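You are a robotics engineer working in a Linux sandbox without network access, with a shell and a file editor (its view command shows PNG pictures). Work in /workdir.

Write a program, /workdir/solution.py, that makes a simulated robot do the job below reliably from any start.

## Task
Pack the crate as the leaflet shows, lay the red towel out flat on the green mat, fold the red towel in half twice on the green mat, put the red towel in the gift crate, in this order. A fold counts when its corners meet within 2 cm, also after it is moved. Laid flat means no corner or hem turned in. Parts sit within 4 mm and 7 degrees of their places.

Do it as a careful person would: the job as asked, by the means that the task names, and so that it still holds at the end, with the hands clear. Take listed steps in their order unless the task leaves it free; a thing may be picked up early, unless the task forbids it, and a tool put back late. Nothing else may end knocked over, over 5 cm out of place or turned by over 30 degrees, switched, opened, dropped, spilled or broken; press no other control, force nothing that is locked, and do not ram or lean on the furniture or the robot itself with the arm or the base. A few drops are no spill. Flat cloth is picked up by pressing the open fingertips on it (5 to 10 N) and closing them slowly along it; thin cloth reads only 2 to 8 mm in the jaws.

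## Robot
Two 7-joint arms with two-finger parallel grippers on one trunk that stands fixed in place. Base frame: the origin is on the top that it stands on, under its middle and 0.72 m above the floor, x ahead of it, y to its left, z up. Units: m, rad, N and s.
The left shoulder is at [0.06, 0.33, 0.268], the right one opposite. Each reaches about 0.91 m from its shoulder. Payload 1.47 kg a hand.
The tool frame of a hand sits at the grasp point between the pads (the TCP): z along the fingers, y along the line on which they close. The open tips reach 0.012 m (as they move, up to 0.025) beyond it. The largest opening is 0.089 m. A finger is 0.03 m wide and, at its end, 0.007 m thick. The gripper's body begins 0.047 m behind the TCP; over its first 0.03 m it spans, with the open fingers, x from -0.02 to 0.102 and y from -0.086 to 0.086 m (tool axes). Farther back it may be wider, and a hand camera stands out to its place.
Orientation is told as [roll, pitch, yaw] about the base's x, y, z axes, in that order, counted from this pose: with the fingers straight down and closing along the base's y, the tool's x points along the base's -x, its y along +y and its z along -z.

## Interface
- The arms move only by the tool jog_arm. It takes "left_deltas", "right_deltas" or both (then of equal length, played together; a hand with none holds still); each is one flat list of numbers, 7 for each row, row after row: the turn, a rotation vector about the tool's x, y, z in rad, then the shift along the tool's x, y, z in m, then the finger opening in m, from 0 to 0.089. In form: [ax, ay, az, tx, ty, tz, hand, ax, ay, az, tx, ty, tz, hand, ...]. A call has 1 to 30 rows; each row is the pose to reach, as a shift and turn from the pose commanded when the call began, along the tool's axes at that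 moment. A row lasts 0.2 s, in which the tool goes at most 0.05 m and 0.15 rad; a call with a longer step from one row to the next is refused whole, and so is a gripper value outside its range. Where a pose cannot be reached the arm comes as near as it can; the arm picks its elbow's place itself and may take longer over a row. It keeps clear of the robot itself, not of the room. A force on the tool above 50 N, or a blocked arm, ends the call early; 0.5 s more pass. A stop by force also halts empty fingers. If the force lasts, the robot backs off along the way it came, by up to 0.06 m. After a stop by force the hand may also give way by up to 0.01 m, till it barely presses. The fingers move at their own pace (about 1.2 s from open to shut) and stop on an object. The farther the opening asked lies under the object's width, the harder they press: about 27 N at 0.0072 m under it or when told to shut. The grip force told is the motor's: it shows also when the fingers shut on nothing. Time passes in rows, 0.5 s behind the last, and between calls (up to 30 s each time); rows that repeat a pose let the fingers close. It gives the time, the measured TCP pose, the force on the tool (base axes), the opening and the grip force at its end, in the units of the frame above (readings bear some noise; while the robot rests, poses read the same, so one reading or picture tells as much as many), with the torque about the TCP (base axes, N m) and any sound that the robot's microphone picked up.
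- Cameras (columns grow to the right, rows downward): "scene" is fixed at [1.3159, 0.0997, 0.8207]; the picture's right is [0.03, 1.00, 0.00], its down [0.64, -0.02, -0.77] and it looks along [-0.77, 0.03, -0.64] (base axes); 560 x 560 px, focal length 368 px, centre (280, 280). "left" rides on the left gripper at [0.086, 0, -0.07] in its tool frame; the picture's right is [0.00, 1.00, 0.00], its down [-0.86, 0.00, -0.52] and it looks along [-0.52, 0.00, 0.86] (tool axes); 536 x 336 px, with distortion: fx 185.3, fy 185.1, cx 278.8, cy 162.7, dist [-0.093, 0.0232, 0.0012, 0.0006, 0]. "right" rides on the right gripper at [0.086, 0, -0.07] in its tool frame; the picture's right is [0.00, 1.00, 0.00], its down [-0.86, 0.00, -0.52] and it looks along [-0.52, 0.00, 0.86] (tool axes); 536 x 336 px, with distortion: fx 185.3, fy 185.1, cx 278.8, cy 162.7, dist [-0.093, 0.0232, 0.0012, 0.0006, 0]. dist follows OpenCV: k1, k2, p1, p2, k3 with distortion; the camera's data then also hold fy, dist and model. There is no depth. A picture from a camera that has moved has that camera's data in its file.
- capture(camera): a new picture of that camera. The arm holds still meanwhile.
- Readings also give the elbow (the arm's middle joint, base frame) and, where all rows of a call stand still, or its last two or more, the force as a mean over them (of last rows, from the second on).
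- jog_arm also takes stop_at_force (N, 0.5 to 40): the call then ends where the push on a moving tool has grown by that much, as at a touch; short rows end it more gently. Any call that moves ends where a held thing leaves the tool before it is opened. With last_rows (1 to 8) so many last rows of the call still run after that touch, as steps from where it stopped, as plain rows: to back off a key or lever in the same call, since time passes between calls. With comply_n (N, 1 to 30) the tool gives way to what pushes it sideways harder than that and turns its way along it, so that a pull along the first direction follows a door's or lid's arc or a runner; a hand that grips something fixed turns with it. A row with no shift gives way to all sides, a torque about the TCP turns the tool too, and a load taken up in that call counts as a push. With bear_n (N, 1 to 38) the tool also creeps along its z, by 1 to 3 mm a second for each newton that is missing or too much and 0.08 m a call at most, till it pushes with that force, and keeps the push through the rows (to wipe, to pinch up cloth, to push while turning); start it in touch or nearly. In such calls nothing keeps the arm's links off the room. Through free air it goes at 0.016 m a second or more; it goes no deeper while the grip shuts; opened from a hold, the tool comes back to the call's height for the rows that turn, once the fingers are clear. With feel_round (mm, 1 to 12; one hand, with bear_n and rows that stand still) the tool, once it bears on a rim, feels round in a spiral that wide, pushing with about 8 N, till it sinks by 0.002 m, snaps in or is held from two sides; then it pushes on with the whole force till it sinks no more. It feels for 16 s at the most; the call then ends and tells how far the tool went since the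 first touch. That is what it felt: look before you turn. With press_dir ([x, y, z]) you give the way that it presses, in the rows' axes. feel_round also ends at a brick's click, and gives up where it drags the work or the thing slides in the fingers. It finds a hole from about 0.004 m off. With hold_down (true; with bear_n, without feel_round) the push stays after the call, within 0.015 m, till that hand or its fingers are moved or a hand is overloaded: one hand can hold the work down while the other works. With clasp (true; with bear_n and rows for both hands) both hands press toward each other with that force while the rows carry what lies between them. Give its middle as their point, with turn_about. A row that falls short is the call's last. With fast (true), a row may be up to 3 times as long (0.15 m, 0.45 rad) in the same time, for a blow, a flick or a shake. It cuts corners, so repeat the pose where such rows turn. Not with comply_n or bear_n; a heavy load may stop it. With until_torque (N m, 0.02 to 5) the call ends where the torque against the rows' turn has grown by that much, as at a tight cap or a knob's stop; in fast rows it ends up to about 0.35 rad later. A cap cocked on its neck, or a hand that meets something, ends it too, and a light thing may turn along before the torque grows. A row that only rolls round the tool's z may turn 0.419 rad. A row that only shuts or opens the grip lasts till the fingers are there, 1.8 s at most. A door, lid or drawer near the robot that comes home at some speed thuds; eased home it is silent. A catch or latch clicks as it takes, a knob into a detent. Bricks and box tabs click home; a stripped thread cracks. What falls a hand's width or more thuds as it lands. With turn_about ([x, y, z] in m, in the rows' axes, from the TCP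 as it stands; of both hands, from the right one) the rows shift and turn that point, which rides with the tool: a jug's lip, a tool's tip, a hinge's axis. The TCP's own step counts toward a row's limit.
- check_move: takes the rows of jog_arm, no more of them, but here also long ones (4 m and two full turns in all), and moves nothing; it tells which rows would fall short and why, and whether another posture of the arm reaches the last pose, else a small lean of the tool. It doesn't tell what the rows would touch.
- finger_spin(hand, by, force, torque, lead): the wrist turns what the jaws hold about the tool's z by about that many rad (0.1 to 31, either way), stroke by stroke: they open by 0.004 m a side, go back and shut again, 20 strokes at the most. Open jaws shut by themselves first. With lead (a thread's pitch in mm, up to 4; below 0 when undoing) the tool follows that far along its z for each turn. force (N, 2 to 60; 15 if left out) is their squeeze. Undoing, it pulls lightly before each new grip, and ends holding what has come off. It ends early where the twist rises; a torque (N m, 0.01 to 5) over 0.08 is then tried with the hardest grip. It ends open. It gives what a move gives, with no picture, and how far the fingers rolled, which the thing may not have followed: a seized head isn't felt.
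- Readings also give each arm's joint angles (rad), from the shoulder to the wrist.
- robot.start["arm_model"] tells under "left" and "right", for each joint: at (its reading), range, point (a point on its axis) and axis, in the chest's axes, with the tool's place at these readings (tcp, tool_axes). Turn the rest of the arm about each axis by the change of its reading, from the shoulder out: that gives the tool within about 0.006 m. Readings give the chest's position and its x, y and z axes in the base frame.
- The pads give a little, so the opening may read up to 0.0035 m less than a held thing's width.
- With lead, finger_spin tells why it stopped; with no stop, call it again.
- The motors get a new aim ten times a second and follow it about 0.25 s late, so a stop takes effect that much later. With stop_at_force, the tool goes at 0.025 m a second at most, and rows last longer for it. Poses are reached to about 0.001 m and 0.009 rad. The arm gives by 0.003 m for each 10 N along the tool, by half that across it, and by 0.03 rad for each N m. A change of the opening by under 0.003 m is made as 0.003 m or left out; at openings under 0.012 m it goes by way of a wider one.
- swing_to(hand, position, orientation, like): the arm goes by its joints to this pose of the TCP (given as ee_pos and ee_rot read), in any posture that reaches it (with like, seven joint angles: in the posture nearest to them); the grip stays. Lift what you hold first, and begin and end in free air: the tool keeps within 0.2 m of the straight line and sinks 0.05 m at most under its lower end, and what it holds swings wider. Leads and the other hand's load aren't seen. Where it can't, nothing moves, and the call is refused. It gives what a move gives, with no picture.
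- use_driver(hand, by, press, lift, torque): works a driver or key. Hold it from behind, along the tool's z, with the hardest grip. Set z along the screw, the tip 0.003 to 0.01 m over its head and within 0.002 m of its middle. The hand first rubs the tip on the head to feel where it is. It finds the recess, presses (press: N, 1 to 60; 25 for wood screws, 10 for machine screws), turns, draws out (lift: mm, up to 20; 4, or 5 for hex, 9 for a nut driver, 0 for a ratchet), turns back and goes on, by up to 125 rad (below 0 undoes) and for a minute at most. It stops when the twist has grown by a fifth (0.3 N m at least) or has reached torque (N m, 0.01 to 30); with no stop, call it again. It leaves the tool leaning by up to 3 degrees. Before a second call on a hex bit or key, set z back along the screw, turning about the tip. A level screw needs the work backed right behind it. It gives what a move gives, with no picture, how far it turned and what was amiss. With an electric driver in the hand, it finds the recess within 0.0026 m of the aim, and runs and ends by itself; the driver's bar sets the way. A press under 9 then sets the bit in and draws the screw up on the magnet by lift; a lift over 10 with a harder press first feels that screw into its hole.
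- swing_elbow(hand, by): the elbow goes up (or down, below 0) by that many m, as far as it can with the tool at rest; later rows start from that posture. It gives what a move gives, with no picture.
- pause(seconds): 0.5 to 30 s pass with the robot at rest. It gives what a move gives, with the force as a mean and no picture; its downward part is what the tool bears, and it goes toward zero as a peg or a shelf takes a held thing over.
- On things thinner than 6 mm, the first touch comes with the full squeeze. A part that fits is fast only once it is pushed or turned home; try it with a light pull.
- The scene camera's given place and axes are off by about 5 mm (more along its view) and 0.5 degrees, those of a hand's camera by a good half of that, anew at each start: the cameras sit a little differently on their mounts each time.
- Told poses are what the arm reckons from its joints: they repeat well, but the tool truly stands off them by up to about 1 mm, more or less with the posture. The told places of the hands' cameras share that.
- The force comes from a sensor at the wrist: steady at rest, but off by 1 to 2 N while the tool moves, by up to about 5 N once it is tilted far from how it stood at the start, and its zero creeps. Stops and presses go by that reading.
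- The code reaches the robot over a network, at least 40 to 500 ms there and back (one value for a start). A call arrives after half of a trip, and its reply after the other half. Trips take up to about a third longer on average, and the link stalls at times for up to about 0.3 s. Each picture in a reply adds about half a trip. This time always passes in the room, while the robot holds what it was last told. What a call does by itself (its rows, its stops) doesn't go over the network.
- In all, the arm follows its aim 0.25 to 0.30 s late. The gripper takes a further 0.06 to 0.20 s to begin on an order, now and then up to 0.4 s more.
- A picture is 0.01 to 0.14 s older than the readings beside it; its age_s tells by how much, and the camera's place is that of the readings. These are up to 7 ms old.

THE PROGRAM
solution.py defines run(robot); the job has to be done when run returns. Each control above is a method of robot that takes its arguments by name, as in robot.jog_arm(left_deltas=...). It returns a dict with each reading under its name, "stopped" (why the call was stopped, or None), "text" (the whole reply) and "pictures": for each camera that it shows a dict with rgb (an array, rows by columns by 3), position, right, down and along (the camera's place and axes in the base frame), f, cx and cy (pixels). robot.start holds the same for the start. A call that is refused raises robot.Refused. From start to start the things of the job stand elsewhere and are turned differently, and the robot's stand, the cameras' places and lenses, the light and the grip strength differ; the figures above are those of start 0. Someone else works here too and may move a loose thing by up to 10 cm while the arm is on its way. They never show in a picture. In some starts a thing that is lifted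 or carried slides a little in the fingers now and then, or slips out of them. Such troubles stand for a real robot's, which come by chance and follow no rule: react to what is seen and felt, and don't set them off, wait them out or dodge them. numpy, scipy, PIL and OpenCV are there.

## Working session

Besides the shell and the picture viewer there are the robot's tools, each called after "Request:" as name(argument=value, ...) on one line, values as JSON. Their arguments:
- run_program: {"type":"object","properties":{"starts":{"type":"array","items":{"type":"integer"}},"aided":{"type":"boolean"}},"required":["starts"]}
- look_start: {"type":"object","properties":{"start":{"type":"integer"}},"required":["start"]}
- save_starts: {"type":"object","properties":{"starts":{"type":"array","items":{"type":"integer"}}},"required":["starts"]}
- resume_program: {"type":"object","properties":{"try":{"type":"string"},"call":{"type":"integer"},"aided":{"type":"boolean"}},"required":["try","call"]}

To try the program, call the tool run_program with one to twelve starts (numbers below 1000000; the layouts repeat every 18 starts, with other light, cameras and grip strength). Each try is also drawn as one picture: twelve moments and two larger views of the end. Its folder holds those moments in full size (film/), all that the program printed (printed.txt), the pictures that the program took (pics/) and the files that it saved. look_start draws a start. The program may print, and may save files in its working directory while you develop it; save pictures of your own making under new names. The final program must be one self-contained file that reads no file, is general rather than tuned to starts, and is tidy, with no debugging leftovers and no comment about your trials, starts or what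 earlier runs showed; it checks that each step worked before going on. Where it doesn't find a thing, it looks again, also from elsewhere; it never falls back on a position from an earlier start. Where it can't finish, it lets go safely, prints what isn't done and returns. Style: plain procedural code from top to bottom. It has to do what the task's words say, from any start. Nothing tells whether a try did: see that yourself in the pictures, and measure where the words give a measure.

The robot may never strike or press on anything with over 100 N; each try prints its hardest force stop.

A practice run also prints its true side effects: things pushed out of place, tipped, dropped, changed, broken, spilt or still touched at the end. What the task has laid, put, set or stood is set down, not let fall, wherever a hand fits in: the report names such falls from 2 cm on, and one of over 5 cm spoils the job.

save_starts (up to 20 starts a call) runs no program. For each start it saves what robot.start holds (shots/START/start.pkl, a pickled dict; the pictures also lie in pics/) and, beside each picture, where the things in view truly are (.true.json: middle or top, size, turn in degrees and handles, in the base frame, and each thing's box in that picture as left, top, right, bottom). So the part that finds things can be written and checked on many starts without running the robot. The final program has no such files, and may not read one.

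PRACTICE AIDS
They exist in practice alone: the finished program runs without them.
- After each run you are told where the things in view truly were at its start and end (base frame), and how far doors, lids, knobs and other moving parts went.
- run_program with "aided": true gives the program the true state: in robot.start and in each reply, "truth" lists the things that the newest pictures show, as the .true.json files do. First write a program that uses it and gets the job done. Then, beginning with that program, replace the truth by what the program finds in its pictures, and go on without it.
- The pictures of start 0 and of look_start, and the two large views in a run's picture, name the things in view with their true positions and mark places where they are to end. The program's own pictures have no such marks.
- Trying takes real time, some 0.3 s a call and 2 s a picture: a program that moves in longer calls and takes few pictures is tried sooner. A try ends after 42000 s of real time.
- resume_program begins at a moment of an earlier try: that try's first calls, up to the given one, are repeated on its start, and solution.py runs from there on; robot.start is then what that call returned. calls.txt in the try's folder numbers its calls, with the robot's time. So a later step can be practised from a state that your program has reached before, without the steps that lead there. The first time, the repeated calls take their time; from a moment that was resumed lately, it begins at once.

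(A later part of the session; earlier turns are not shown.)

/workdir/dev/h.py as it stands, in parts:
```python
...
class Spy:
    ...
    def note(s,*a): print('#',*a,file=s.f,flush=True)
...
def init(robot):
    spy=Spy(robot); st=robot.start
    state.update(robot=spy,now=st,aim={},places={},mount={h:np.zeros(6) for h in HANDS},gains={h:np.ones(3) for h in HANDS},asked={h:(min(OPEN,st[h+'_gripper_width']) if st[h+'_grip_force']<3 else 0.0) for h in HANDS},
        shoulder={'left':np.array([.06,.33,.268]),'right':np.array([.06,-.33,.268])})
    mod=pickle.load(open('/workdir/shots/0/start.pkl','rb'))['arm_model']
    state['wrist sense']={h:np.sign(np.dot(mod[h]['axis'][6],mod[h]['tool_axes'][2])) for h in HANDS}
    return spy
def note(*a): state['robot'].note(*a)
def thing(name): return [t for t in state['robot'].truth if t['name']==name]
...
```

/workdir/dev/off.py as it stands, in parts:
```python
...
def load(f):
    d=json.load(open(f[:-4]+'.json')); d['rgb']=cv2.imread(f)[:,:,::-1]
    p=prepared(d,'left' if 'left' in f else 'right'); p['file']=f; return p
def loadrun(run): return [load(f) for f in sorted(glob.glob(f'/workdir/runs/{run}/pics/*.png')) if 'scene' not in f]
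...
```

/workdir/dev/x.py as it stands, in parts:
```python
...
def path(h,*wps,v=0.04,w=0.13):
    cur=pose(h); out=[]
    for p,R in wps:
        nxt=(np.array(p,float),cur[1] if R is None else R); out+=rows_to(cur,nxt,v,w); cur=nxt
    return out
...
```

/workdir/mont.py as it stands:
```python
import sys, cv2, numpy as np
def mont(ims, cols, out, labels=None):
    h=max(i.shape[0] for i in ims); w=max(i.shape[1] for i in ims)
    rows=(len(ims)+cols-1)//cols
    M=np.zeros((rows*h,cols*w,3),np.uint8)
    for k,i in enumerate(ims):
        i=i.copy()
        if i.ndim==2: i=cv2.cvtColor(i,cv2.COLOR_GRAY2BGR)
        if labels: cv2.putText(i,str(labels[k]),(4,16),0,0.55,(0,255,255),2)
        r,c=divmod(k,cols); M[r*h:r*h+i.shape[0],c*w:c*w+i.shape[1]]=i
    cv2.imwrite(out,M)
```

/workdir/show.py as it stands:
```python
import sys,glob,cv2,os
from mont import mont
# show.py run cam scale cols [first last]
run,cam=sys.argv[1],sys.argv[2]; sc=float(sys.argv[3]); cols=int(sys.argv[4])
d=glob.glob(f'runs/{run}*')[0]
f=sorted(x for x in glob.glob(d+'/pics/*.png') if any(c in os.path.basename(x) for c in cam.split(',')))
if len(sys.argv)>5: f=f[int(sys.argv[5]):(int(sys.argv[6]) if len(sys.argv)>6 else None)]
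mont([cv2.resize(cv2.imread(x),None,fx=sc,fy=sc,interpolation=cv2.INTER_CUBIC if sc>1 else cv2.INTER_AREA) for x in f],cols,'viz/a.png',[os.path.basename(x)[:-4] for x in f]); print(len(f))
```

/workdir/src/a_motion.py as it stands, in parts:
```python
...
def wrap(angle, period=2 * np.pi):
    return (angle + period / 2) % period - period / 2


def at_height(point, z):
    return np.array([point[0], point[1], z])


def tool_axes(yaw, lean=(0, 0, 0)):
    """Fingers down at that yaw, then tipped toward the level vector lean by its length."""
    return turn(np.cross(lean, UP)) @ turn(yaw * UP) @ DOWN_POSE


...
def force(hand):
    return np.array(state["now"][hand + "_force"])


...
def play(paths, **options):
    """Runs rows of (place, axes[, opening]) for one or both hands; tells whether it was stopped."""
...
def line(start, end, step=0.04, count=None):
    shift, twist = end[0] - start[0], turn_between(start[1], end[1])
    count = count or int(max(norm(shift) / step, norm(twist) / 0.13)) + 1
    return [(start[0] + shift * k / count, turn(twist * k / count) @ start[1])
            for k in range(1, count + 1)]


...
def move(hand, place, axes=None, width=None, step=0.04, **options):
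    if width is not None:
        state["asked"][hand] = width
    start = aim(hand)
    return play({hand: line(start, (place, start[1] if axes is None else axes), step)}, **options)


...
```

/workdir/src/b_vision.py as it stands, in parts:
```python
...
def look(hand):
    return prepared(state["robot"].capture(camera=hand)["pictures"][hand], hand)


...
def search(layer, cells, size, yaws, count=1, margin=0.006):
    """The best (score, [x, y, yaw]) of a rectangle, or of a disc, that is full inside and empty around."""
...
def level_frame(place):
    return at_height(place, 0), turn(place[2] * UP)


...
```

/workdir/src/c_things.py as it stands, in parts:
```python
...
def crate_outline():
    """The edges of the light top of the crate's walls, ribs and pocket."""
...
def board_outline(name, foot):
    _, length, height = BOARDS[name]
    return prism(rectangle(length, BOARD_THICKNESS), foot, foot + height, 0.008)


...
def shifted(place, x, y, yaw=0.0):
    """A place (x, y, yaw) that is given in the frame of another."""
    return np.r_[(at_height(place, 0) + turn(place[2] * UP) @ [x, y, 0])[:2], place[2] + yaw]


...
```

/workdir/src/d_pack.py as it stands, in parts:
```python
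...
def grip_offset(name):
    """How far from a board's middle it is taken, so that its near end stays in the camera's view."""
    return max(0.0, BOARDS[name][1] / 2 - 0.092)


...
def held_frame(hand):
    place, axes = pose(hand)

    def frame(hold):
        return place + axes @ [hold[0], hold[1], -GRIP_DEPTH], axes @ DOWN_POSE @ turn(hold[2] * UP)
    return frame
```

```bash
cd /workdir && cat > lg.py <<'E'
import sys,glob,re
# lg.py run [pattern] : compact log
d=sorted(glob.glob(f'runs/{sys.argv[1]}*'))
for r in d:
    if len(d)>1: print('==',r)
    for l in open(r+'/log.txt'):
        l=l.rstrip()
        if 'capture' in l[:14] or 'every row is in reach' in l: continue
        if len(sys.argv)>2 and not re.search(sys.argv[2],l): continue
        if len(sys.argv)<4: l=re.sub(r" q=\[.*?\]","",l)
        l=re.sub(r", 'box': \[.*?\]|'size': \[.*?\], |'name': ","",l).replace(', ',',').replace("'","")
        print(l[:330])
E
python lg.py 020
```

```text
# TRIAL (0,0,0) hold [-26.0943   0.5245  -2.5845] 1.0 crate [0.0357 0.6567 5.493 ] 0.8865979381443299 [{gift crate,top: [0.064,0.686,0.005],yaw: 135.0},{gift crate,centre: [0.032,0.654,0.021],yaw: 135.0,tilt: 0,foot_top_z: [0.0,0.042]}] [{long divider,centre: [-0.003,0.619,0.071],yaw: -45.0,tilt: 0,foot_top_z: [0.046,0.097]}]
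2 jog_a t=99.4 (10) l n=30 p=[-0.0223,0.6337,0.0845] r=[-0.004,-0.002,-0.791] F=[-0.1,0.1,-0.2] T=[0.0,0.03,0.01] w=0.0039 g=24.2 {stop_at_force: 12}
3 jog_a t=101.3 (3) l n=1 p=[-0.0231,0.6348,0.0826] r=[-0.004,-0.002,-0.791] F=[0.2,0.0,-0.3] T=[0.01,0.05,0.0] w=0.0039 g=24.1
# [{long divider,centre: [-0.005,0.617,0.06],yaw: -45.0,tilt: 1,foot_top_z: [0.032,0.088]}]
5 jog_a t=104.4 (3) l n=1 p=[-0.0232,0.6351,0.0529] r=[-0.002,0.006,-0.789] F=[0.0,0.2,-0.1] T=[-0.02,0.01,0.0] w=0.0039 g=24.5 {stop_at_force: 6} ["stopped in row 1 (left hand): the force on the tool changed by as much as was asked; the commanded pose now lies on the rows line,as far along as the tool got"]
# FOOT 0.004900000000000002 [{long divider,centre: [-0.005,0.617,0.03],yaw: -45.0,tilt: 0,foot_top_z: [0.005,0.055]}]
7 jog_a t=107.1 (3) l n=2 p=[-0.0228,0.6357,0.0994] r=[0.004,-0.005,-0.782] F=[0.2,0.1,-0.4] T=[-0.01,0.04,0.0] w=0.0039 g=24.6
# TRIAL (1.2,0,0) hold [-26.0862   0.3629  -2.3336] 1.0 crate [0.0349 0.6554 5.4931] 0.9504950495049505 [{gift crate,top: [0.063,0.685,0.005],yaw: 135.0},{gift crate,centre: [0.031,0.653,0.021],yaw: 135.0,tilt: 0,foot_top_z: [0.0,0.042]}] [{long divider,centre: [-0.005,0.618,0.077],yaw: -45.0,tilt: 1,foot_top_z: [0.05,0.103]}]
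9 jog_a t=114.7 (10) l n=30 p=[-0.0215,0.6316,0.0838] r=[0.004,-0.003,-0.782] F=[-0.8,0.1,0.0] T=[0.02,0.1,0.03] w=0.0039 g=24.9 {stop_at_force: 12}
10 jog_a t=115.9 (2) l n=1 p=[-0.0221,0.6335,0.0826] r=[0.003,-0.006,-0.787] F=[0.0,-0.7,-0.2] T=[0.04,0.09,0.05] w=0.0039 g=24.6
# [{long divider,centre: [-0.004,0.616,0.06],yaw: -45.0,tilt: 1,foot_top_z: [0.033,0.086]}]
12 jog_a t=119.0 (4) l n=1 p=[-0.0223,0.6341,0.0529] r=[0.004,0.0,-0.787] F=[0.0,-0.5,0.8] T=[0.06,0.02,0.02] w=0.0039 g=24.5 {stop_at_force: 6} ["stopped in row 1 (left hand): the force on the tool changed by as much as was asked; the commanded pose now lies on the rows line,as far along as the tool got"]
# FOOT 0.004900000000000002 [{long divider,centre: [-0.004,0.616,0.03],yaw: -45.0,tilt: 0,foot_top_z: [0.005,0.055]}]
14 jog_a t=121.0 (2) l n=2 p=[-0.0227,0.6327,0.0999] r=[-0.003,-0.005,-0.787] F=[0.1,0.3,-0.4] T=[-0.02,0.02,0.0] w=0.0039 g=25.0
# TRIAL (0,1.2,0) hold [-26.0044   0.6348  -2.6166] 1.0 crate [0.0361 0.6542 5.4939] 0.9090909090909091 [{gift crate,top: [0.064,0.684,0.005],yaw: 135.0},{gift crate,centre: [0.033,0.652,0.021],yaw: 135.0,tilt: 0,foot_top_z: [0.0,0.042]}] [{long divider,centre: [-0.005,0.615,0.077],yaw: -45.0,tilt: 0,foot_top_z: [0.051,0.102]}]
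16 jog_a t=128.8 (10) l n=30 p=[-0.0205,0.6318,0.0843] r=[-0.003,-0.005,-0.787] F=[-0.9,0.2,-0.4] T=[-0.04,0.06,0.06] w=0.0039 g=24.6 {stop_at_force: 12}
17 jog_a t=130.0 (2) l n=1 p=[-0.0212,0.633,0.0826] r=[-0.003,-0.007,-0.787] F=[0.5,-0.7,0.0] T=[-0.01,-0.01,0.01] w=0.0039 g=24.8
# [{long divider,centre: [-0.003,0.615,0.06],yaw: -45.0,tilt: 0,foot_top_z: [0.034,0.086]}]
19 jog_a t=133.1 (4) l n=1 p=[-0.0218,0.634,0.0529] r=[-0.003,-0.004,-0.787] F=[-0.2,0.1,1.0] T=[-0.01,0.04,0.03] w=0.0039 g=24.1 {stop_at_force: 6} ["stopped in row 1 (left hand): the force on the tool changed by as much as was asked; the commanded pose now lies on the rows line,as far along as the tool got"]
# FOOT 0.004900000000000002 [{long divider,centre: [-0.004,0.616,0.03],yaw: -45.0,tilt: 0,foot_top_z: [0.005,0.055]}]
21 jog_a t=135.0 (2) l n=2 p=[-0.0223,0.6329,0.0997] r=[0.002,0.002,-0.787] F=[0.1,0.3,-0.1] T=[-0.02,0.03,0.0] w=0.0039 g=24.4
# TRIAL (0,0,10) hold [-25.9673   0.4695  -3.8307] 1.0 crate [0.0361 0.654  5.4921] 0.92 [{gift crate,top: [0.065,0.684,0.005],yaw: 135.0},{gift crate,centre: [0.033,0.652,0.021],yaw: 135.0,tilt: 0,foot_top_z: [0.0,0.042]}] [{long divider,centre: [-0.004,0.615,0.077],yaw: -45.0,tilt: 0,foot_top_z: [0.051,0.102]}]
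23 jog_a t=142.7 (9) l n=30 p=[-0.0214,0.6305,0.0854] r=[0.0,0.01,-0.777] F=[-1.1,0.3,3.0] T=[0.22,0.24,0.04] w=0.0039 g=24.6 {stop_at_force: 12}
24 jog_a t=143.8 (2) l n=1 p=[-0.0222,0.6324,0.0839] r=[0.0,0.014,-0.778] F=[1.3,-1.5,5.8] T=[0.27,0.32,0.01] w=0.0039 g=24.9
# [{long divider,centre: [-0.004,0.615,0.059],yaw: -45.0,tilt: 4,foot_top_z: [0.026,0.092]}]
26 jog_a t=146.0 (3) l n=1 p=[-0.0217,0.6312,0.0763] r=[-0.002,0.002,-0.777] F=[-0.1,-0.2,2.2] T=[-0.07,0.03,0.0] w=0.0039 g=25.3 {stop_at_force: 6} ["stopped in row 1 (left hand): the force on the tool changed by as much as was asked; the commanded pose now lies on the rows line,as far along as the tool got"]
# FOOT 0.028300000000000006 [{long divider,centre: [-0.004,0.614,0.049],yaw: -44.0,tilt: 9,foot_top_z: [0.005,0.093]}]
28 jog_a t=147.8 (2) l n=1 p=[-0.0238,0.6339,0.1] r=[0.0,0.002,-0.777] F=[-0.2,0.0,0.2] T=[0.03,0.0,0.0] w=0.0039 g=25.2
29 jog_a t=150.0 (3) l n=2 p=[0.012,0.6678,0.1001] r=[0.0,0.0,-0.777] F=[0.1,0.2,-0.3] T=[-0.01,0.03,0.0] w=0.0039 g=24.8
30 jog_a t=152.2 (3) l n=2 p=[0.0118,0.6679,0.0761] r=[0.0,0.0,-0.778] F=[0.5,0.2,0.5] T=[0.03,0.07,-0.02] w=0.0039 g=24.6 {stop_at_force: 6} ["stopped in row 2 (left hand): the force on the tool changed by as much as was asked; the commanded pose now lies on the rows line,as far along as the tool got"]
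# LEVEL 0.0281 [{long divider,centre: [0.03,0.651,0.049],yaw: -45.0,tilt: 9,foot_top_z: [0.005,0.092]}]
32 jog_a t=154.0 (2) l n=1 p=[0.0133,0.6678,0.0993] r=[0.0,0.0,-0.777] F=[0.2,0.4,-0.1] T=[-0.03,0.04,0.0] w=0.0039 g=25.2
33 jog_a t=155.3 (2) l n=2 p=[-0.0223,0.6329,0.0992] r=[0.002,0.0,-0.773] F=[0.7,0.8,-0.1] T=[0.0,-0.01,0.11] w=0.0039 g=24.5
# TRIAL (-1,-1,-5) hold [-25.6545   1.3483   6.4372] 0.7931034482758621 crate [0.0335 0.6492 5.4678] 0.9306930693069307 [{gift crate,top: [0.063,0.678,0.005],yaw: 134.0},{gift crate,centre: [0.03,0.647,0.021],yaw: 134.0,tilt: 0,foot_top_z: [0.0,0.042]}] [{long divider,centre: [-0.004,0.616,0.072],yaw: -44.0,tilt: 9,foot_top_z: [
35 jog_a t=163.0 (12) l n=30 p=[-0.0258,0.6275,0.0848] r=[0.0,-0.007,-0.829] F=[0.3,0.1,-0.3] T=[0.0,0.07,0.0] w=0.0039 g=24.9 {stop_at_force: 12}
36 jog_a t=164.1 (1) l n=1 p=[-0.0272,0.629,0.0818] r=[0.004,-0.002,-0.829] F=[0.2,0.1,-0.4] T=[0.0,0.04,0.0] w=0.0039 g=24.5
# [{long divider,centre: [-0.01,0.611,0.055],yaw: -47.0,tilt: 9,foot_top_z: [0.012,0.098]}]
38 jog_a t=166.4 (2) l n=1 p=[-0.0277,0.6282,0.0767] r=[0.005,-0.002,-0.827] F=[0.4,-0.1,0.4] T=[0.02,0.09,0.01] w=0.0039 g=25.0 {stop_at_force: 6} ["stopped in row 1 (left hand): the force on the tool changed by as much as was asked; the commanded pose now lies on the rows line,as far along as the tool got"]
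# FOOT 0.028700000000000003 [{long divider,centre: [-0.01,0.61,0.049],yaw: -47.0,tilt: 9,foot_top_z: [0.005,0.093]}]
40 jog_a t=168.9 (3) l n=1 p=[-0.0253,0.6304,0.0993] r=[-0.007,0.0,-0.829] F=[0.1,0.1,-0.2] T=[0.0,0.03,0.0] w=0.0039 g=24.9
41 jog_a t=171.2 (3) l n=2 p=[0.0093,0.664,0.0994] r=[0.0,0.0,-0.827] F=[0.2,0.0,-0.3] T=[0.01,0.05,0.0] w=0.0039 g=24.7
42 jog_a t=173.4 (3) l n=2 p=[0.0095,0.6635,0.0761] r=[0.0,0.0,-0.827] F=[0.5,-0.9,1.9] T=[-0.06,-0.02,-0.01] w=0.0039 g=24.9 {stop_at_force: 6} ["stopped in row 2 (left hand): the force on the tool changed by as much as was asked; the commanded pose now lies on the rows line,as far along as the tool got"]
# LEVEL 0.0281 [{long divider,centre: [0.027,0.645,0.049],yaw: -47.0,tilt: 9,foot_top_z: [0.005,0.092]}]
44 jog_a t=176.0 (3) l n=1 p=[0.0106,0.6632,0.0985] r=[0.0,0.0,-0.827] F=[0.1,0.3,-0.2] T=[-0.03,0.02,0.0] w=0.0039 g=24.7
45 jog_a t=177.4 (2) l n=2 p=[-0.0258,0.6287,0.0987] r=[0.0,0.0,-0.827] F=[0.3,0.1,-0.3] T=[-0.01,0.06,0.0] w=0.0039 g=25.1
# TRIAL (0,2,0) hold [-25.3081   1.1208  -2.2194] 0.6206896551724138 crate [0.0358 0.6478 5.4227] 0.43157894736842106 [{gift crate,top: [0.058,0.668,0.005],yaw: 131.0},{gift crate,centre: [0.024,0.638,0.021],yaw: 131.0,tilt: 0,foot_top_z: [0.0,0.042]}] [{long divider,centre: [-0.009,0.611,0.071],yaw: -47.0,tilt: 9,foot_top_z: [0
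47 jog_a t=185.1 (9) l n=30 p=[-0.0209,0.6296,0.0843] r=[0.0,0.0,-0.857] F=[-0.6,1.1,0.1] T=[-0.05,0.03,-0.01] w=0.0039 g=24.6 {stop_at_force: 12}
48 jog_a t=186.2 (2) l n=1 p=[-0.0225,0.6314,0.0824] r=[0.0,-0.002,-0.857] F=[0.2,-0.1,-0.1] T=[0.04,0.05,0.0] w=0.0039 g=24.8
# [{long divider,centre: [-0.006,0.612,0.055],yaw: -49.0,tilt: 9,foot_top_z: [0.012,0.099]}]
50 jog_a t=188.5 (2) l n=1 p=[-0.0226,0.6301,0.0754] r=[0.0,0.0,-0.857] F=[0.2,0.0,0.5] T=[-0.1,-0.05,-0.01] w=0.0039 g=24.7 {stop_at_force: 6} ["stopped in row 1 (left hand): the force on the tool changed by as much as was asked; the commanded pose now lies on the rows line,as far along as the tool got"]
# FOOT 0.027399999999999994 [{long divider,centre: [-0.006,0.612,0.048],yaw: -49.0,tilt: 9,foot_top_z: [0.005,0.092]}]
52 jog_a t=190.3 (2) l n=1 p=[-0.0218,0.6314,0.0999] r=[0.0,0.0,-0.857] F=[0.2,0.1,-0.2] T=[0.0,0.05,-0.01] w=0.0039 g=25.1
53 jog_a t=192.4 (2) l n=2 p=[0.0145,0.6642,0.1001] r=[0.002,0.0,-0.857] F=[0.1,0.1,-0.2] T=[0.0,0.03,0.0] w=0.0039 g=24.7
54 jog_a t=194.8 (3) l n=2 p=[0.0155,0.6648,0.0756] r=[0.0,0.0,-0.857] F=[0.1,-0.1,0.3] T=[0.08,0.03,-0.02] w=0.0039 g=24.8 {stop_at_force: 6} ["stopped in row 2 (left hand): the force on the tool changed by as much as was asked; the commanded pose now lies on the rows line,as far along as the tool got"]
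# LEVEL 0.0276 [{long divider,centre: [0.032,0.646,0.048],yaw: -49.0,tilt: 9,foot_top_z: [0.005,0.092]}]
56 jog_a t=197.3 (3) l n=1 p=[0.0152,0.6629,0.099] r=[0.0,0.0,-0.857] F=[0.3,0.2,-0.5] T=[-0.01,0.05,0.0] w=0.0039 g=25.2
57 jog_a t=199.4 (2) l n=2 p=[-0.0217,0.6318,0.0998] r=[-0.002,0.0,-0.859] F=[0.2,0.0,-0.4] T=[0.01,0.05,-0.01] w=0.0039 g=25.1
# TRIAL (-2,0,0) hold [-25.5093   0.9881   2.2088] 0.6896551724137931 crate [0.0365 0.6473 5.4246] 0.45544554455445546 [{gift crate,top: [0.058,0.667,0.005],yaw: 131.0},{gift crate,centre: [0.024,0.638,0.021],yaw: 131.0,tilt: 0,foot_top_z: [0.0,0.042]}] [{long divider,centre: [-0.005,0.613,0.073],yaw: -49.0,tilt: 9,foot_top_z: [
59 jog_a t=207.3 (10) l n=30 p=[-0.0234,0.6295,0.0841] r=[0.0,0.0,-0.866] F=[0.2,0.2,-0.2] T=[-0.01,0.03,0.0] w=0.0039 g=24.8 {stop_at_force: 12}
60 jog_a t=208.4 (2) l n=1 p=[-0.0248,0.631,0.0828] r=[0.0,0.0,-0.866] F=[0.2,0.2,-0.5] T=[-0.02,0.04,0.0] w=0.0039 g=24.9
# [{long divider,centre: [-0.008,0.613,0.056],yaw: -49.0,tilt: 9,foot_top_z: [0.012,0.099]}]
62 jog_a t=210.7 (2) l n=1 p=[-0.0245,0.6305,0.0755] r=[0.0,0.0,-0.866] F=[-0.1,0.2,-0.4] T=[-0.02,0.01,0.0] w=0.0039 g=25.0 {stop_at_force: 6} ["stopped in row 1 (left hand): the force on the tool changed by as much as was asked; the commanded pose now lies on the rows line,as far along as the tool got"]
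# FOOT 0.027499999999999997 [{long divider,centre: [-0.008,0.612,0.049],yaw: -50.0,tilt: 9,foot_top_z: [0.005,0.092]}]
64 jog_a t=212.3 (2) l n=1 p=[-0.0238,0.6312,0.0994] r=[0.0,0.0,-0.857] F=[-0.1,0.1,0.0] T=[0.01,0.0,-0.01] w=0.0039 g=25.2
65 jog_a t=214.5 (3) l n=2 p=[0.0124,0.6637,0.0992] r=[0.0,0.0,-0.857] F=[0.0,0.3,0.0] T=[-0.03,0.01,0.0] w=0.0039 g=25.4
66 jog_a t=216.7 (3) l n=2 p=[0.0121,0.6638,0.0756] r=[0.0,0.0,-0.857] F=[0.3,-0.5,0.6] T=[0.1,0.03,-0.01] w=0.0039 g=25.6 {stop_at_force: 6} ["stopped in row 2 (left hand): the force on the tool changed by as much as was asked; the commanded pose now lies on the rows line,as far along as the tool got"]
# LEVEL 0.0276 [{long divider,centre: [0.029,0.645,0.049],yaw: -49.0,tilt: 9,foot_top_z: [0.005,0.092]}]
68 jog_a t=218.4 (2) l n=1 p=[0.0136,0.6639,0.0992] r=[0.0,0.0,-0.857] F=[0.0,0.0,-0.2] T=[0.01,0.01,-0.01] w=0.0039 g=25.4
69 jog_a t=219.9 (2) l n=2 p=[-0.0247,0.6303,0.099] r=[0.0,0.0,-0.855] F=[0.2,0.3,-0.4] T=[-0.03,0.04,0.0] w=0.0039 g=24.9
# TRIAL (0,-2.5,0) hold [-25.5703   1.1762  -4.9773] 0.6896551724137931 crate [0.0355 0.6461 5.4184] 0.49504950495049505 [{gift crate,top: [0.058,0.666,0.005],yaw: 131.0},{gift crate,centre: [0.023,0.637,0.021],yaw: 131.0,tilt: 0,foot_top_z: [0.0,0.042]}] [{long divider,centre: [-0.008,0.611,0.073],yaw: -49.0,tilt: 9,foot_top_z:
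71 jog_a t=228.4 (12) l n=30 p=[-0.0249,0.6255,0.0842] r=[0.0,0.0,-0.866] F=[-0.1,0.3,-0.2] T=[-0.03,0.0,0.01] w=0.0039 g=24.9 {stop_at_force: 12}
72 jog_a t=229.7 (1) l n=1 p=[-0.0258,0.6268,0.0831] r=[0.0,0.0,-0.864] F=[0.0,0.3,-0.1] T=[-0.02,0.02,0.0] w=0.0039 g=25.1
# [{long divider,centre: [-0.009,0.608,0.056],yaw: -49.0,tilt: 9,foot_top_z: [0.013,0.1]}]
74 jog_a t=232.0 (2) l n=1 p=[-0.0258,0.6274,0.0757] r=[0.0,0.0,-0.866] F=[0.2,0.5,0.1] T=[-0.05,0.05,0.01] w=0.0039 g=24.9 {stop_at_force: 6} ["stopped in row 1 (left hand): the force on the tool changed by as much as was asked; the commanded pose now lies on the rows line,as far along as the tool got"]
# FOOT 0.027700000000000002 [{long divider,centre: [-0.009,0.608,0.049],yaw: -50.0,tilt: 9,foot_top_z: [0.005,0.093]}]
76 jog_a t=233.8 (2) l n=1 p=[-0.0263,0.6273,0.0997] r=[0.0,0.002,-0.857] F=[0.0,0.4,-0.2] T=[-0.05,0.02,0.0] w=0.0039 g=25.3
77 jog_a t=235.2 (2) l n=2 p=[0.0116,0.6594,0.099] r=[0.0,0.002,-0.857] F=[-0.1,0.3,-0.4] T=[-0.02,-0.01,0.0] w=0.0039 g=25.3
78 jog_a t=237.5 (3) l n=2 p=[0.0112,0.6592,0.0749] r=[0.0,0.0,-0.857] F=[-0.2,0.3,0.2] T=[0.01,0.01,0.0] w=0.0039 g=25.6 {stop_at_force: 6} ["stopped in row 2 (left hand): the force on the tool changed by as much as was asked; the commanded pose now lies on the rows line,as far along as the tool got"]
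# LEVEL 0.026899999999999993 [{long divider,centre: [0.028,0.64,0.048],yaw: -49.0,tilt: 9,foot_top_z: [0.005,0.092]}]
80 jog_a t=239.1 (2) l n=1 p=[0.0117,0.6588,0.0997] r=[0.0,0.002,-0.857] F=[0.0,0.6,-0.3] T=[-0.06,0.01,0.0] w=0.0039 g=24.7
81 jog_a t=240.4 (2) l n=2 p=[-0.0264,0.6269,0.0997] r=[0.002,0.002,-0.857] F=[-0.3,0.1,-0.1] T=[0.0,-0.02,0.0] w=0.0039 g=24.9
```

```bash
cd /workdir && cat > solution.py <<'E'
import sys; sys.path.insert(0,'/workdir')
from dev.h import *
def run(robot):
    r=init(robot); h='left'; state.update(pickle.load(open('/workdir/dev/state0.pkl','rb'))); state['asked'][h]=0.0
    name='long divider'; out=board_outline(name,-0.05); off=grip_offset(name); hold=np.array([-off,0,0])
    z=lambda foot: foot+0.05-GRIP_DEPTH
    def ends():
        o,ax=held_frame(h)(hold); t=shifted(state['crate'],*PLACES[name]); t[2]=rad(-45)+wrap(t[2]-rad(-45),np.pi); to,tax=level_frame(t)
        e=np.array([(o+ax@[x,0,-0.05]-to)@tax-[x,0,RIM] for x in(-0.117,0.117)])*1e3
        return f"near y {e[0,1]:.2f} far y {e[1,1]:.2f} x {e[0,0]:.2f} z {e[0,2]:.1f} {e[1,2]:.1f}"
    for err in [(0,0,0),(0,.7,0),(0,-.7,0),(0,0,7),(0,0,-7),(0.7,0,0),(-0.7,0,0),(1.5,0,0),(-1.5,0,0),(0,1,9),(0,-1,9),(0,1.4,0),(0,-1.4,0),(0,0,0)]:
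        pic=look(h)
        hold,s=fit([pic],out,'blue',hold,(6,3,1.5),frame=held_frame(h)); c,s2=fit([pic],crate_outline(),'wood',state['crate'],(5,3,2,1.5)); state['crate']=c
        note('TRIAL',err,'hold',hold*1e3,'crate',c*1e3,round(s2,2),thing(name)[0]['foot_top_z'])
        t=shifted(c,*PLACES[name]); t[2]=rad(-45)+wrap(t[2]-rad(-45),np.pi)
        t=shifted(t,*(np.array(err)*1e-3))
        yaw=t[2]-hold[2]; R=tool_axes(yaw); p=at_height(t,0)-(R@[hold[0],hold[1],0])
        move(h,at_height(p,z(RIM+0.002)),R); note('hover',ends()); F0=force(h); T0=np.array(state['now'][h+'_ft_torque'])
        rows=line(aim(h),(at_height(p,z(RIM-0.003)),R),count=4)
        play({h:rows}); note('peck ',ends(),'F',(force(h)-F0)@R,'T',(np.array(state['now'][h+'_ft_torque'])-T0)@R)
        move(h,at_height(p,z(RIM+0.006)),R)
E
```

```text
(no output)
```

Request:
resume_program(try="019_start0", call=44, aided=true)

```text
start 0: the program ran to its end; ended at 158 s after 56 calls; force stops 0; side effects: gc long is still touched; picture: runs/021_start0/film.png
truly, at the start (base frame, m): long divider middle [0.544, 0.057, 0.031], turned -135.0 degrees; short divider middle [0.47, 0.067, 0.031], turned -135.0 degrees; short divider middle [0.428, 0.11, 0.031], turned -135.0 degrees; greeting board middle [0.527, 0.166, 0.049], turned 135.0 degrees; tea tin middle [0.68, 0.007, 0.035], turned -120.0 degrees; candle tin middle [0.754, 0.131, 0.031], turned 161.0 degrees; cocoa tin middle [0.668, 0.228, 0.033], turned 122.0 degrees; red towel middle [0.336, 0.376, 0.029], its own corners [[0.353, 0.35, 0.004], [0.265, 0.429, 0.004], [0.355, 0.317, 0.061], [0.426, 0.28, 0.004]], 21% lying open; green mat top [0.29, 0.368, 0.003], turned 135.0 degrees; gift crate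 top [0.064, 0.686, 0.005], turned 135.0 degrees; gift crate leaflet middle [0.383, -0.143, 0.133], turned 133.0 degrees
truly, at the end (base frame, m): long divider middle [-0.005, 0.615, 0.07], turned -45.0 degrees; short divider middle [0.47, 0.067, 0.031], turned -135.0 degrees; short divider middle [0.428, 0.11, 0.031], turned -135.0 degrees; greeting board middle [0.527, 0.166, 0.049], turned 135.0 degrees; tea tin middle [0.68, 0.007, 0.035], turned -120.0 degrees; candle tin middle [0.754, 0.131, 0.031], turned 161.0 degrees; cocoa tin middle [0.668, 0.228, 0.033], turned 122.0 degrees; red towel middle [0.336, 0.376, 0.029], its own corners [[0.353, 0.35, 0.004], [0.265, 0.429, 0.004], [0.355, 0.317, 0.061], [0.426, 0.28, 0.004]], 21% lying open; green mat top [0.29, 0.368, 0.003], turned 135.0 degrees; gift crate top [0.063, 0.685, 0.005], turned 135.0 degrees; gift crate middle [0.031, 0.653, 0.021], turned 135.0 degrees; gift crate leaflet middle [0.383, -0.143, 0.133], turned 133.0 degrees; round stamp middle [-0.403, 0.488, 0.016], turned -45.0 degrees
```

```bash
cd /workdir && python lg.py 021 '^#'
```

```text
# TRIAL (0,0,0) hold [-25.973    0.8103  -2.4074] crate [  35.793   656.9194 5492.8683] 0.88 [0.046,0.097]
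# hover near y -0.50 far y -1.22 x 0.35 z 2.1 2.6
# peck  near y 0.10 far y -1.09 x 0.27 z -2.9 -0.1 F [ 0.4952  0.0695 -2.4   ] T [ 0.0558 -0.2971  0.02  ]
# TRIAL (0,0.7,0) hold [-25.6716   1.1655  -2.4615] crate [  35.4623  656.7522 5495.323 ] 0.89 [0.047,0.098]
# hover near y 0.46 far y 1.25 x 0.03 z 1.7 1.2
# peck  near y 0.74 far y 1.53 x -0.25 z -2.9 -3.4 F [-0.     -0.1414  0.1   ] T [0. 0. 0.]
# TRIAL (0,-0.7,0) hold [-25.8596   0.5078  -3.06  ] crate [  35.3798  656.688  5496.3654] 0.88 [0.047,0.098]
# hover near y -1.41 far y -1.47 x 0.38 z 1.0 2.2
# peck  near y -1.15 far y -0.27 x -1.02 z 0.9 -0.3 F [ -1.9762  -2.266  -10.    ] T [ 0.1129  0.1699 -0.02  ]
# TRIAL (0,0,7) hold [-26.0221  -0.0068   0.5054] crate [  35.2812  656.6843 5494.8727] 0.91 [0.043,0.095]
# hover near y -1.17 far y 0.90 x -0.02 z 1.9 2.4
# peck  near y -1.20 far y 0.40 x -0.14 z -2.6 -3.1 F [ 0.071  -0.0705  0.1   ] T [-0.0635 -0.0497  0.03  ]
# TRIAL (0,0,-7) hold [-26.031    0.5037  -2.6028] crate [  35.1844  656.3806 5496.7938] 0.9 [0.047,0.097]
# hover near y 0.33 far y -0.89 x 0.16 z 2.5 1.5
# peck  near y 0.96 far y -0.73 x 0.10 z -2.2 -1.0 F [ 1.2002 -0.36   -2.9   ] T [ 0.0053 -0.3324  0.03  ]
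# TRIAL (0.7,0,0) hold [-25.9489   0.2774  -1.7898] crate [  35.1428  656.2676 5496.9255] 0.88 [0.047,0.099]
# hover near y -0.37 far y -0.26 x 0.82 z 2.0 1.5
# peck  near y 0.16 far y 0.73 x -0.79 z 0.2 -2.6 F [-1.6261 -0.2136 -4.2   ] T [ 0.0068  0.2899 -0.01  ]
# TRIAL (-0.7,0,0) hold [-25.9733   0.5191  -1.3679] crate [  35.1428  656.4771 5497.7694] 0.87 [0.047,0.097]
# hover near y -0.24 far y 0.71 x -0.02 z 1.5 2.2
# peck  near y 0.81 far y 0.11 x -2.08 z -0.3 -3.1 F [-0.2836  0.5653 -3.4   ] T [-0.0427  0.2121 -0.07  ]
# TRIAL (1.5,0,0) hold [-26.1535   0.6065  -4.3215] crate [  35.1147  655.8259 5495.0234] 0.93 [0.046,0.097]
# hover near y 0.10 far y -0.64 x 2.28 z 1.3 2.0
# peck  near y 0.82 far y -0.39 x 1.94 z -3.7 -0.9 F [ 1.061  -0.2105 -2.4   ] T [ 0.0287 -0.2687  0.03  ]
# TRIAL (-1.5,0,0) hold [-25.506    0.8296  -1.9719] crate [  34.7231  655.7471 5497.6226] 0.88 [0.046,0.098]
# hover near y -0.41 far y 0.43 x -0.92 z 1.2 1.2
# peck  near y 0.60 far y 1.44 x -2.69 z 0.2 -2.6 F [-1.0598 -0.4969 -4.2   ] T [-0.0784  0.3322  0.01  ]
# TRIAL (0,1,9) hold [-25.9891   0.6466  -3.0409] crate [  34.8392  655.5126 5497.7963] 0.9 [0.046,0.097]
# hover near y -0.22 far y 0.33 x 0.02 z 1.1 1.1
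# peck  near y 0.12 far y 2.31 x 0.18 z -4.2 -3.1 F [-0.1465  0.4225  0.    ] T [-0.0497  0.0206  0.05  ]
# TRIAL (0,-1,9) hold [-26.0981   0.7193  -2.8891] crate [  34.763   655.5975 5500.7287] 0.91 [0.047,0.098]
# hover near y -1.69 far y 0.09 x 0.21 z 1.5 1.5
# peck  near y -1.07 far y 0.46 x 0.03 z 0.0 0.5 F [-3.301 -1.534 -8.8  ] T [ 0.1078 -0.1186  0.03  ]
# TRIAL (0,1.4,0) hold [-26.3317   0.3104  -3.4574] crate [  34.8862  655.647  5501.4839] 0.91 [0.043,0.095]
# hover near y 0.97 far y 0.09 x 0.32 z 2.4 2.9
# peck  near y 1.76 far y 0.88 x -1.17 z -0.2 -1.8 F [-1.8324 -0.8617 -4.    ] T [ 0.0261  0.3113 -0.01  ]
# TRIAL (0,-1.4,0) hold [-25.3393   1.5095  -2.8753] crate [  34.8968  655.9893 5501.8055] 0.92 [0.048,0.098]
# hover near y -1.13 far y -1.95 x 0.33 z 1.6 2.6
# peck  near y -0.61 far y -1.43 x -0.18 z -0.4 0.8 F [-2.8888 -1.5049 -8.3   ] T [ 0.1357 -0.19    0.    ]
# TRIAL (0,0,0) hold [-26.0636   0.6096  -3.328 ] crate [  35.0375  655.5902 5501.7193] 0.88 [0.044,0.095]
# hover near y -0.95 far y 0.25 x -0.01 z 0.2 0.2
# peck  near y -0.03 far y 1.17 x -1.02 z -1.4 -5.4 F [-2.1904 -0.228  -3.6   ] T [-0.0173  0.4383 -0.03  ]
```

```bash
cd /workdir && python lg.py 021 'jog' | cut -c1-130 | head -42; sed -n 1,12p runs/021_start0/calls.txt | cut -c1-300; sed -n 45,50p runs/021_start0/calls.txt | cut -c1-600
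```

```text
2 jog_a t=93.7 (1) l n=1 p=[-0.0231,0.6348,0.0918] r=[-0.003,-0.002,-0.791] F=[-0.1,0.1,-0.2] T=[0.0,0.0,0.0] w=0.0039 g=24.4
3 jog_a t=95.5 (2) l n=4 p=[-0.0232,0.6355,0.0877] r=[-0.003,-0.012,-0.793] F=[-0.4,0.5,2.2] T=[-0.25,-0.17,-0.02] w=0.0039 g=24.6
4 jog_a t=96.7 (2) l n=1 p=[-0.0234,0.6343,0.0952] r=[-0.003,0.002,-0.782] F=[0.1,0.0,-0.2] T=[0.01,0.04,0.0] w=0.0039 g=25.4
6 jog_a t=98.4 (1) l n=1 p=[-0.0224,0.6352,0.091] r=[-0.003,0.002,-0.782] F=[0.2,0.4,-0.1] T=[-0.04,0.03,0.0] w=0.0039 g=24.9
7 jog_a t=100.3 (2) l n=4 p=[-0.0224,0.6356,0.0864] r=[-0.003,0.002,-0.782] F=[0.1,0.3,-0.2] T=[-0.04,0.03,0.0] w=0.0039 g=24.7
8 jog_a t=102.2 (2) l n=1 p=[-0.0228,0.6348,0.0955] r=[-0.003,0.002,-0.782] F=[0.2,-0.1,-0.2] T=[0.03,0.04,0.0] w=0.0039 g=23.9
10 jog_a t=103.9 (1) l n=1 p=[-0.0239,0.6339,0.091] r=[0.003,-0.005,-0.784] F=[0.1,-0.1,-0.2] T=[0.02,0.03,0.0] w=0.0039 g=24.4
11 jog_a t=105.6 (2) l n=4 p=[-0.0241,0.635,0.0899] r=[0.003,0.005,-0.78] F=[-0.1,-3.1,9.8] T=[0.06,0.23,0.02] w=0.0039 g=24.3
12 jog_a t=106.7 (1) l n=1 p=[-0.0227,0.634,0.0916] r=[0.002,-0.009,-0.791] F=[0.0,0.0,-0.3] T=[0.01,0.01,0.0] w=0.0039 g=24.9
14 jog_a t=108.4 (1) l n=1 p=[-0.0229,0.6357,0.0916] r=[-0.004,-0.002,-0.78] F=[0.3,0.0,-0.1] T=[0.02,0.05,0.0] w=0.0039 g=24.5
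15 jog_a t=110.2 (2) l n=4 p=[-0.023,0.6355,0.0867] r=[-0.004,0.002,-0.782] F=[0.2,0.0,-0.2] T=[0.03,-0.03,-0.03] w=0.0039 g=25.1
16 jog_a t=111.4 (1) l n=1 p=[-0.0228,0.6353,0.0954] r=[-0.004,0.004,-0.78] F=[0.1,0.1,-0.1] T=[-0.01,0.03,0.0] w=0.0039 g=24.8
18 jog_a t=113.1 (1) l n=1 p=[-0.0229,0.6347,0.0916] r=[-0.004,0.004,-0.789] F=[0.1,0.2,-0.4] T=[-0.01,0.03,0.0] w=0.0039 g=24.6
19 jog_a t=114.8 (2) l n=4 p=[-0.0232,0.6351,0.0878] r=[0.004,-0.005,-0.791] F=[-1.0,0.8,2.5] T=[-0.25,-0.2,-0.03] w=0.0039 g=24.9
20 jog_a t=116.1 (2) l n=1 p=[-0.0232,0.6348,0.0951] r=[0.002,0.003,-0.789] F=[-0.1,0.5,0.0] T=[-0.06,0.0,0.0] w=0.0039 g=24.5
22 jog_a t=117.8 (1) l n=1 p=[-0.0226,0.634,0.0913] r=[0.001,0.002,-0.784] F=[0.1,-0.1,0.0] T=[0.02,0.03,0.01] w=0.0039 g=24.8
23 jog_a t=119.6 (2) l n=4 p=[-0.023,0.6352,0.0886] r=[0.004,0.012,-0.782] F=[1.1,-1.4,4.2] T=[0.22,0.24,0.02] w=0.0039 g=24.4
24 jog_a t=120.8 (1) l n=1 p=[-0.0232,0.6341,0.0951] r=[-0.004,-0.002,-0.782] F=[0.1,0.3,0.1] T=[-0.02,0.02,0.0] w=0.0039 g=24.4
26 jog_a t=122.5 (1) l n=1 p=[-0.023,0.6353,0.0913] r=[-0.005,-0.003,-0.78] F=[0.2,0.0,0.0] T=[0.0,0.04,0.0] w=0.0039 g=24.7
27 jog_a t=124.2 (2) l n=4 p=[-0.024,0.6362,0.0881] r=[0.005,0.012,-0.787] F=[0.8,0.2,3.4] T=[0.18,0.16,0.07] w=0.0039 g=24.7
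28 jog_a t=125.4 (2) l n=1 p=[-0.0242,0.6353,0.0949] r=[0.0,-0.004,-0.787] F=[-0.4,0.2,0.1] T=[-0.01,-0.03,0.0] w=0.0039 g=24.9
30 jog_a t=127.3 (1) l n=1 p=[-0.022,0.6329,0.0911] r=[-0.003,-0.003,-0.787] F=[0.1,0.0,-0.3] T=[0.01,0.02,0.0] w=0.0039 g=24.5
31 jog_a t=129.1 (2) l n=4 p=[-0.0222,0.6338,0.0869] r=[-0.002,-0.012,-0.789] F=[-0.8,0.6,2.1] T=[-0.2,-0.15,-0.03] w=0.0039 g=25.
32 jog_a t=130.3 (2) l n=1 p=[-0.0229,0.6326,0.0943] r=[-0.002,0.002,-0.78] F=[0.2,0.0,-0.3] T=[0.02,0.04,0.0] w=0.0039 g=24.7
34 jog_a t=132.1 (1) l n=1 p=[-0.0241,0.6343,0.0907] r=[-0.002,0.0,-0.78] F=[0.3,0.2,-0.2] T=[-0.02,0.06,0.01] w=0.0039 g=25.0
35 jog_a t=133.8 (2) l n=4 p=[-0.0243,0.6358,0.0886] r=[0.0,0.012,-0.78] F=[0.7,-0.9,4.0] T=[0.27,0.24,0.0] w=0.0039 g=25.0
36 jog_a t=135.0 (1) l n=1 p=[-0.0246,0.6347,0.0943] r=[-0.002,0.0,-0.78] F=[0.1,0.2,-0.2] T=[-0.02,0.02,0.0] w=0.0039 g=24.4
38 jog_a t=136.8 (1) l n=1 p=[-0.0235,0.6339,0.0906] r=[-0.002,0.0,-0.78] F=[0.1,0.4,-0.3] T=[-0.05,0.02,0.01] w=0.0039 g=24.8
39 jog_a t=138.5 (2) l n=4 p=[-0.0231,0.6344,0.0857] r=[0.005,-0.005,-0.773] F=[0.5,0.6,-0.3] T=[0.0,0.0,-0.04] w=0.0039 g=25.0
40 jog_a t=139.6 (1) l n=1 p=[-0.023,0.6338,0.0957] r=[-0.002,0.002,-0.773] F=[-0.1,-0.1,-0.1] T=[0.03,-0.01,0.0] w=0.0039 g=25.1
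42 jog_a t=141.4 (2) l n=1 p=[-0.0242,0.633,0.091] r=[-0.002,0.0,-0.772] F=[-0.3,0.2,0.0] T=[-0.01,-0.03,0.01] w=0.0039 g=24.9
43 jog_a t=143.2 (2) l n=4 p=[-0.024,0.6336,0.0897] r=[-0.003,-0.002,-0.773] F=[1.0,-3.2,8.8] T=[-0.17,-0.04,-0.02] w=0.0039 g=25.
44 jog_a t=144.3 (1) l n=1 p=[-0.0251,0.6327,0.0916] r=[0.004,0.003,-0.764] F=[-0.1,0.0,-0.3] T=[0.01,0.0,0.0] w=0.0039 g=24.3
46 jog_a t=146.0 (1) l n=1 p=[-0.0228,0.6346,0.0921] r=[-0.002,-0.002,-0.782] F=[-0.1,0.1,0.0] T=[0.0,0.01,0.0] w=0.0039 g=24.4
47 jog_a t=147.8 (2) l n=4 p=[-0.0232,0.6357,0.0887] r=[0.004,0.007,-0.782] F=[0.6,-1.8,4.0] T=[0.2,0.25,0.01] w=0.0039 g=25.0
48 jog_a t=148.9 (1) l n=1 p=[-0.0225,0.6343,0.0958] r=[0.005,-0.004,-0.782] F=[-0.1,0.2,-0.1] T=[-0.01,0.0,0.0] w=0.0039 g=25.1
50 jog_a t=150.6 (1) l n=1 p=[-0.0246,0.6318,0.0915] r=[0.003,-0.004,-0.782] F=[0.0,0.2,0.1] T=[-0.01,0.02,0.0] w=0.0039 g=24.9
51 jog_a t=152.4 (2) l n=4 p=[-0.0246,0.6326,0.0896] r=[0.002,-0.005,-0.782] F=[1.0,-2.9,8.4] T=[-0.24,-0.02,0.0] w=0.0039 g=24.3
52 jog_a t=153.6 (2) l n=1 p=[-0.0243,0.6315,0.0927] r=[-0.005,0.002,-0.773] F=[0.1,0.4,-0.2] T=[-0.04,0.03,0.0] w=0.0039 g=24.7
54 jog_a t=155.3 (2) l n=1 p=[-0.0235,0.6336,0.0897] r=[-0.005,0.0,-0.773] F=[-0.2,0.3,0.8] T=[-0.1,-0.06,-0.01] w=0.0039 g=24.8
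55 jog_a t=157.0 (2) l n=4 p=[-0.0233,0.6341,0.0865] r=[0.004,0.017,-0.773] F=[1.2,-1.4,4.4] T=[0.22,0.24,0.02] w=0.0039 g=24.3
56 jog_a t=158.3 (2) l n=1 p=[-0.0233,0.6327,0.0933] r=[-0.005,0.002,-0.782] F=[0.1,0.3,-0.1] T=[-0.03,0.03,0.0] w=0.0039 g=24.7
1 6.6 s jog_arm
2 7.0 s capture
3 9.7 s jog_arm
4 16.6 s jog_arm
5 18.2 s swing_elbow
6 18.6 s capture
7 22.1 s jog_arm
8 22.7 s capture
9 25.5 s jog_arm
10 26.9 s swing_elbow
11 27.4 s capture
12 30.9 s jog_arm
45 92.2 s capture
46 93.7 s jog_arm
47 95.5 s jog_arm
48 96.7 s jog_arm
49 97.1 s capture
50 98.4 s jog_arm
```

```bash
cd /workdir && cat > dev/t3.py <<'E'
from dev.off import *
import re
P=loadrun('021_start0'); print(len(P))
L=[l for l in open('runs/021_start0/log.txt') if not l.startswith('#')]
state.update(pickle.load(open('dev/state0.pkl','rb')))
prev=None;k=0
for l in L:
    if 'capture' in l:
        pic=P[k]; k+=1
        if prev is None: continue
        p=np.array(eval(re.search(r'p=(\[.*?\])',prev).group(1))); r=eval(re.search(r'r=(\[.*?\])',prev).group(1))
        ax=Rotation.from_euler('xyz',r).as_matrix()@DOWN_POSE
        print((pic['told'][0]-p)@ax*1e3,(ax.T@pic['told'][1])[:,2], pic['raw'].get('age_s'))
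    else: prev=l
print(pic['raw'].keys())
E
python -m dev.t3; python show.py 021 left 1.0 3 0 6
```

```text
14
[ 86.3349   0.7177 -70.5299] [-0.5174 -0.0007  0.8558] 0.119
[ 86.1944   0.1531 -70.0285] [-0.5176 -0.0006  0.8557] 0.119
[ 85.99    -0.6986 -70.0783] [-0.5166  0.0004  0.8562] 0.139
[ 86.1228   0.0421 -69.9568] [-0.5182 -0.0006  0.8552] 0.121
[ 85.9827  -0.239  -70.343 ] [-0.5176 -0.0002  0.8557] 0.123
[ 86.3393  -0.0563 -69.8732] [-0.5183 -0.0002  0.8552] 0.119
[ 86.1312   0.5687 -69.7451] [-0.5171 -0.0032  0.8559] 0.132
[ 86.5472   0.3266 -69.9278] [-0.5183 -0.0005  0.8553] 0.12
[ 86.1251   0.1831 -70.2005] [-0.5165 -0.0004  0.8563] 0.116
[ 86.1976   0.1497 -69.7282] [-0.5186  0.0002  0.8551] 0.135
[ 85.7283  -0.0806 -70.444 ] [-0.5164 -0.0008  0.8564] 0.141
[ 86.8337   1.071  -70.1434] [-0.5166 -0.0008  0.8563] 0.12
[ 86.1248   0.1502 -70.0295] [-0.517  -0.0003  0.8559] 0.133
dict_keys(['position', 'right', 'down', 'along', 'f', 'cx', 'cy', 'fy', 'dist', 'model', 'age_s', 'rgb'])
6
```

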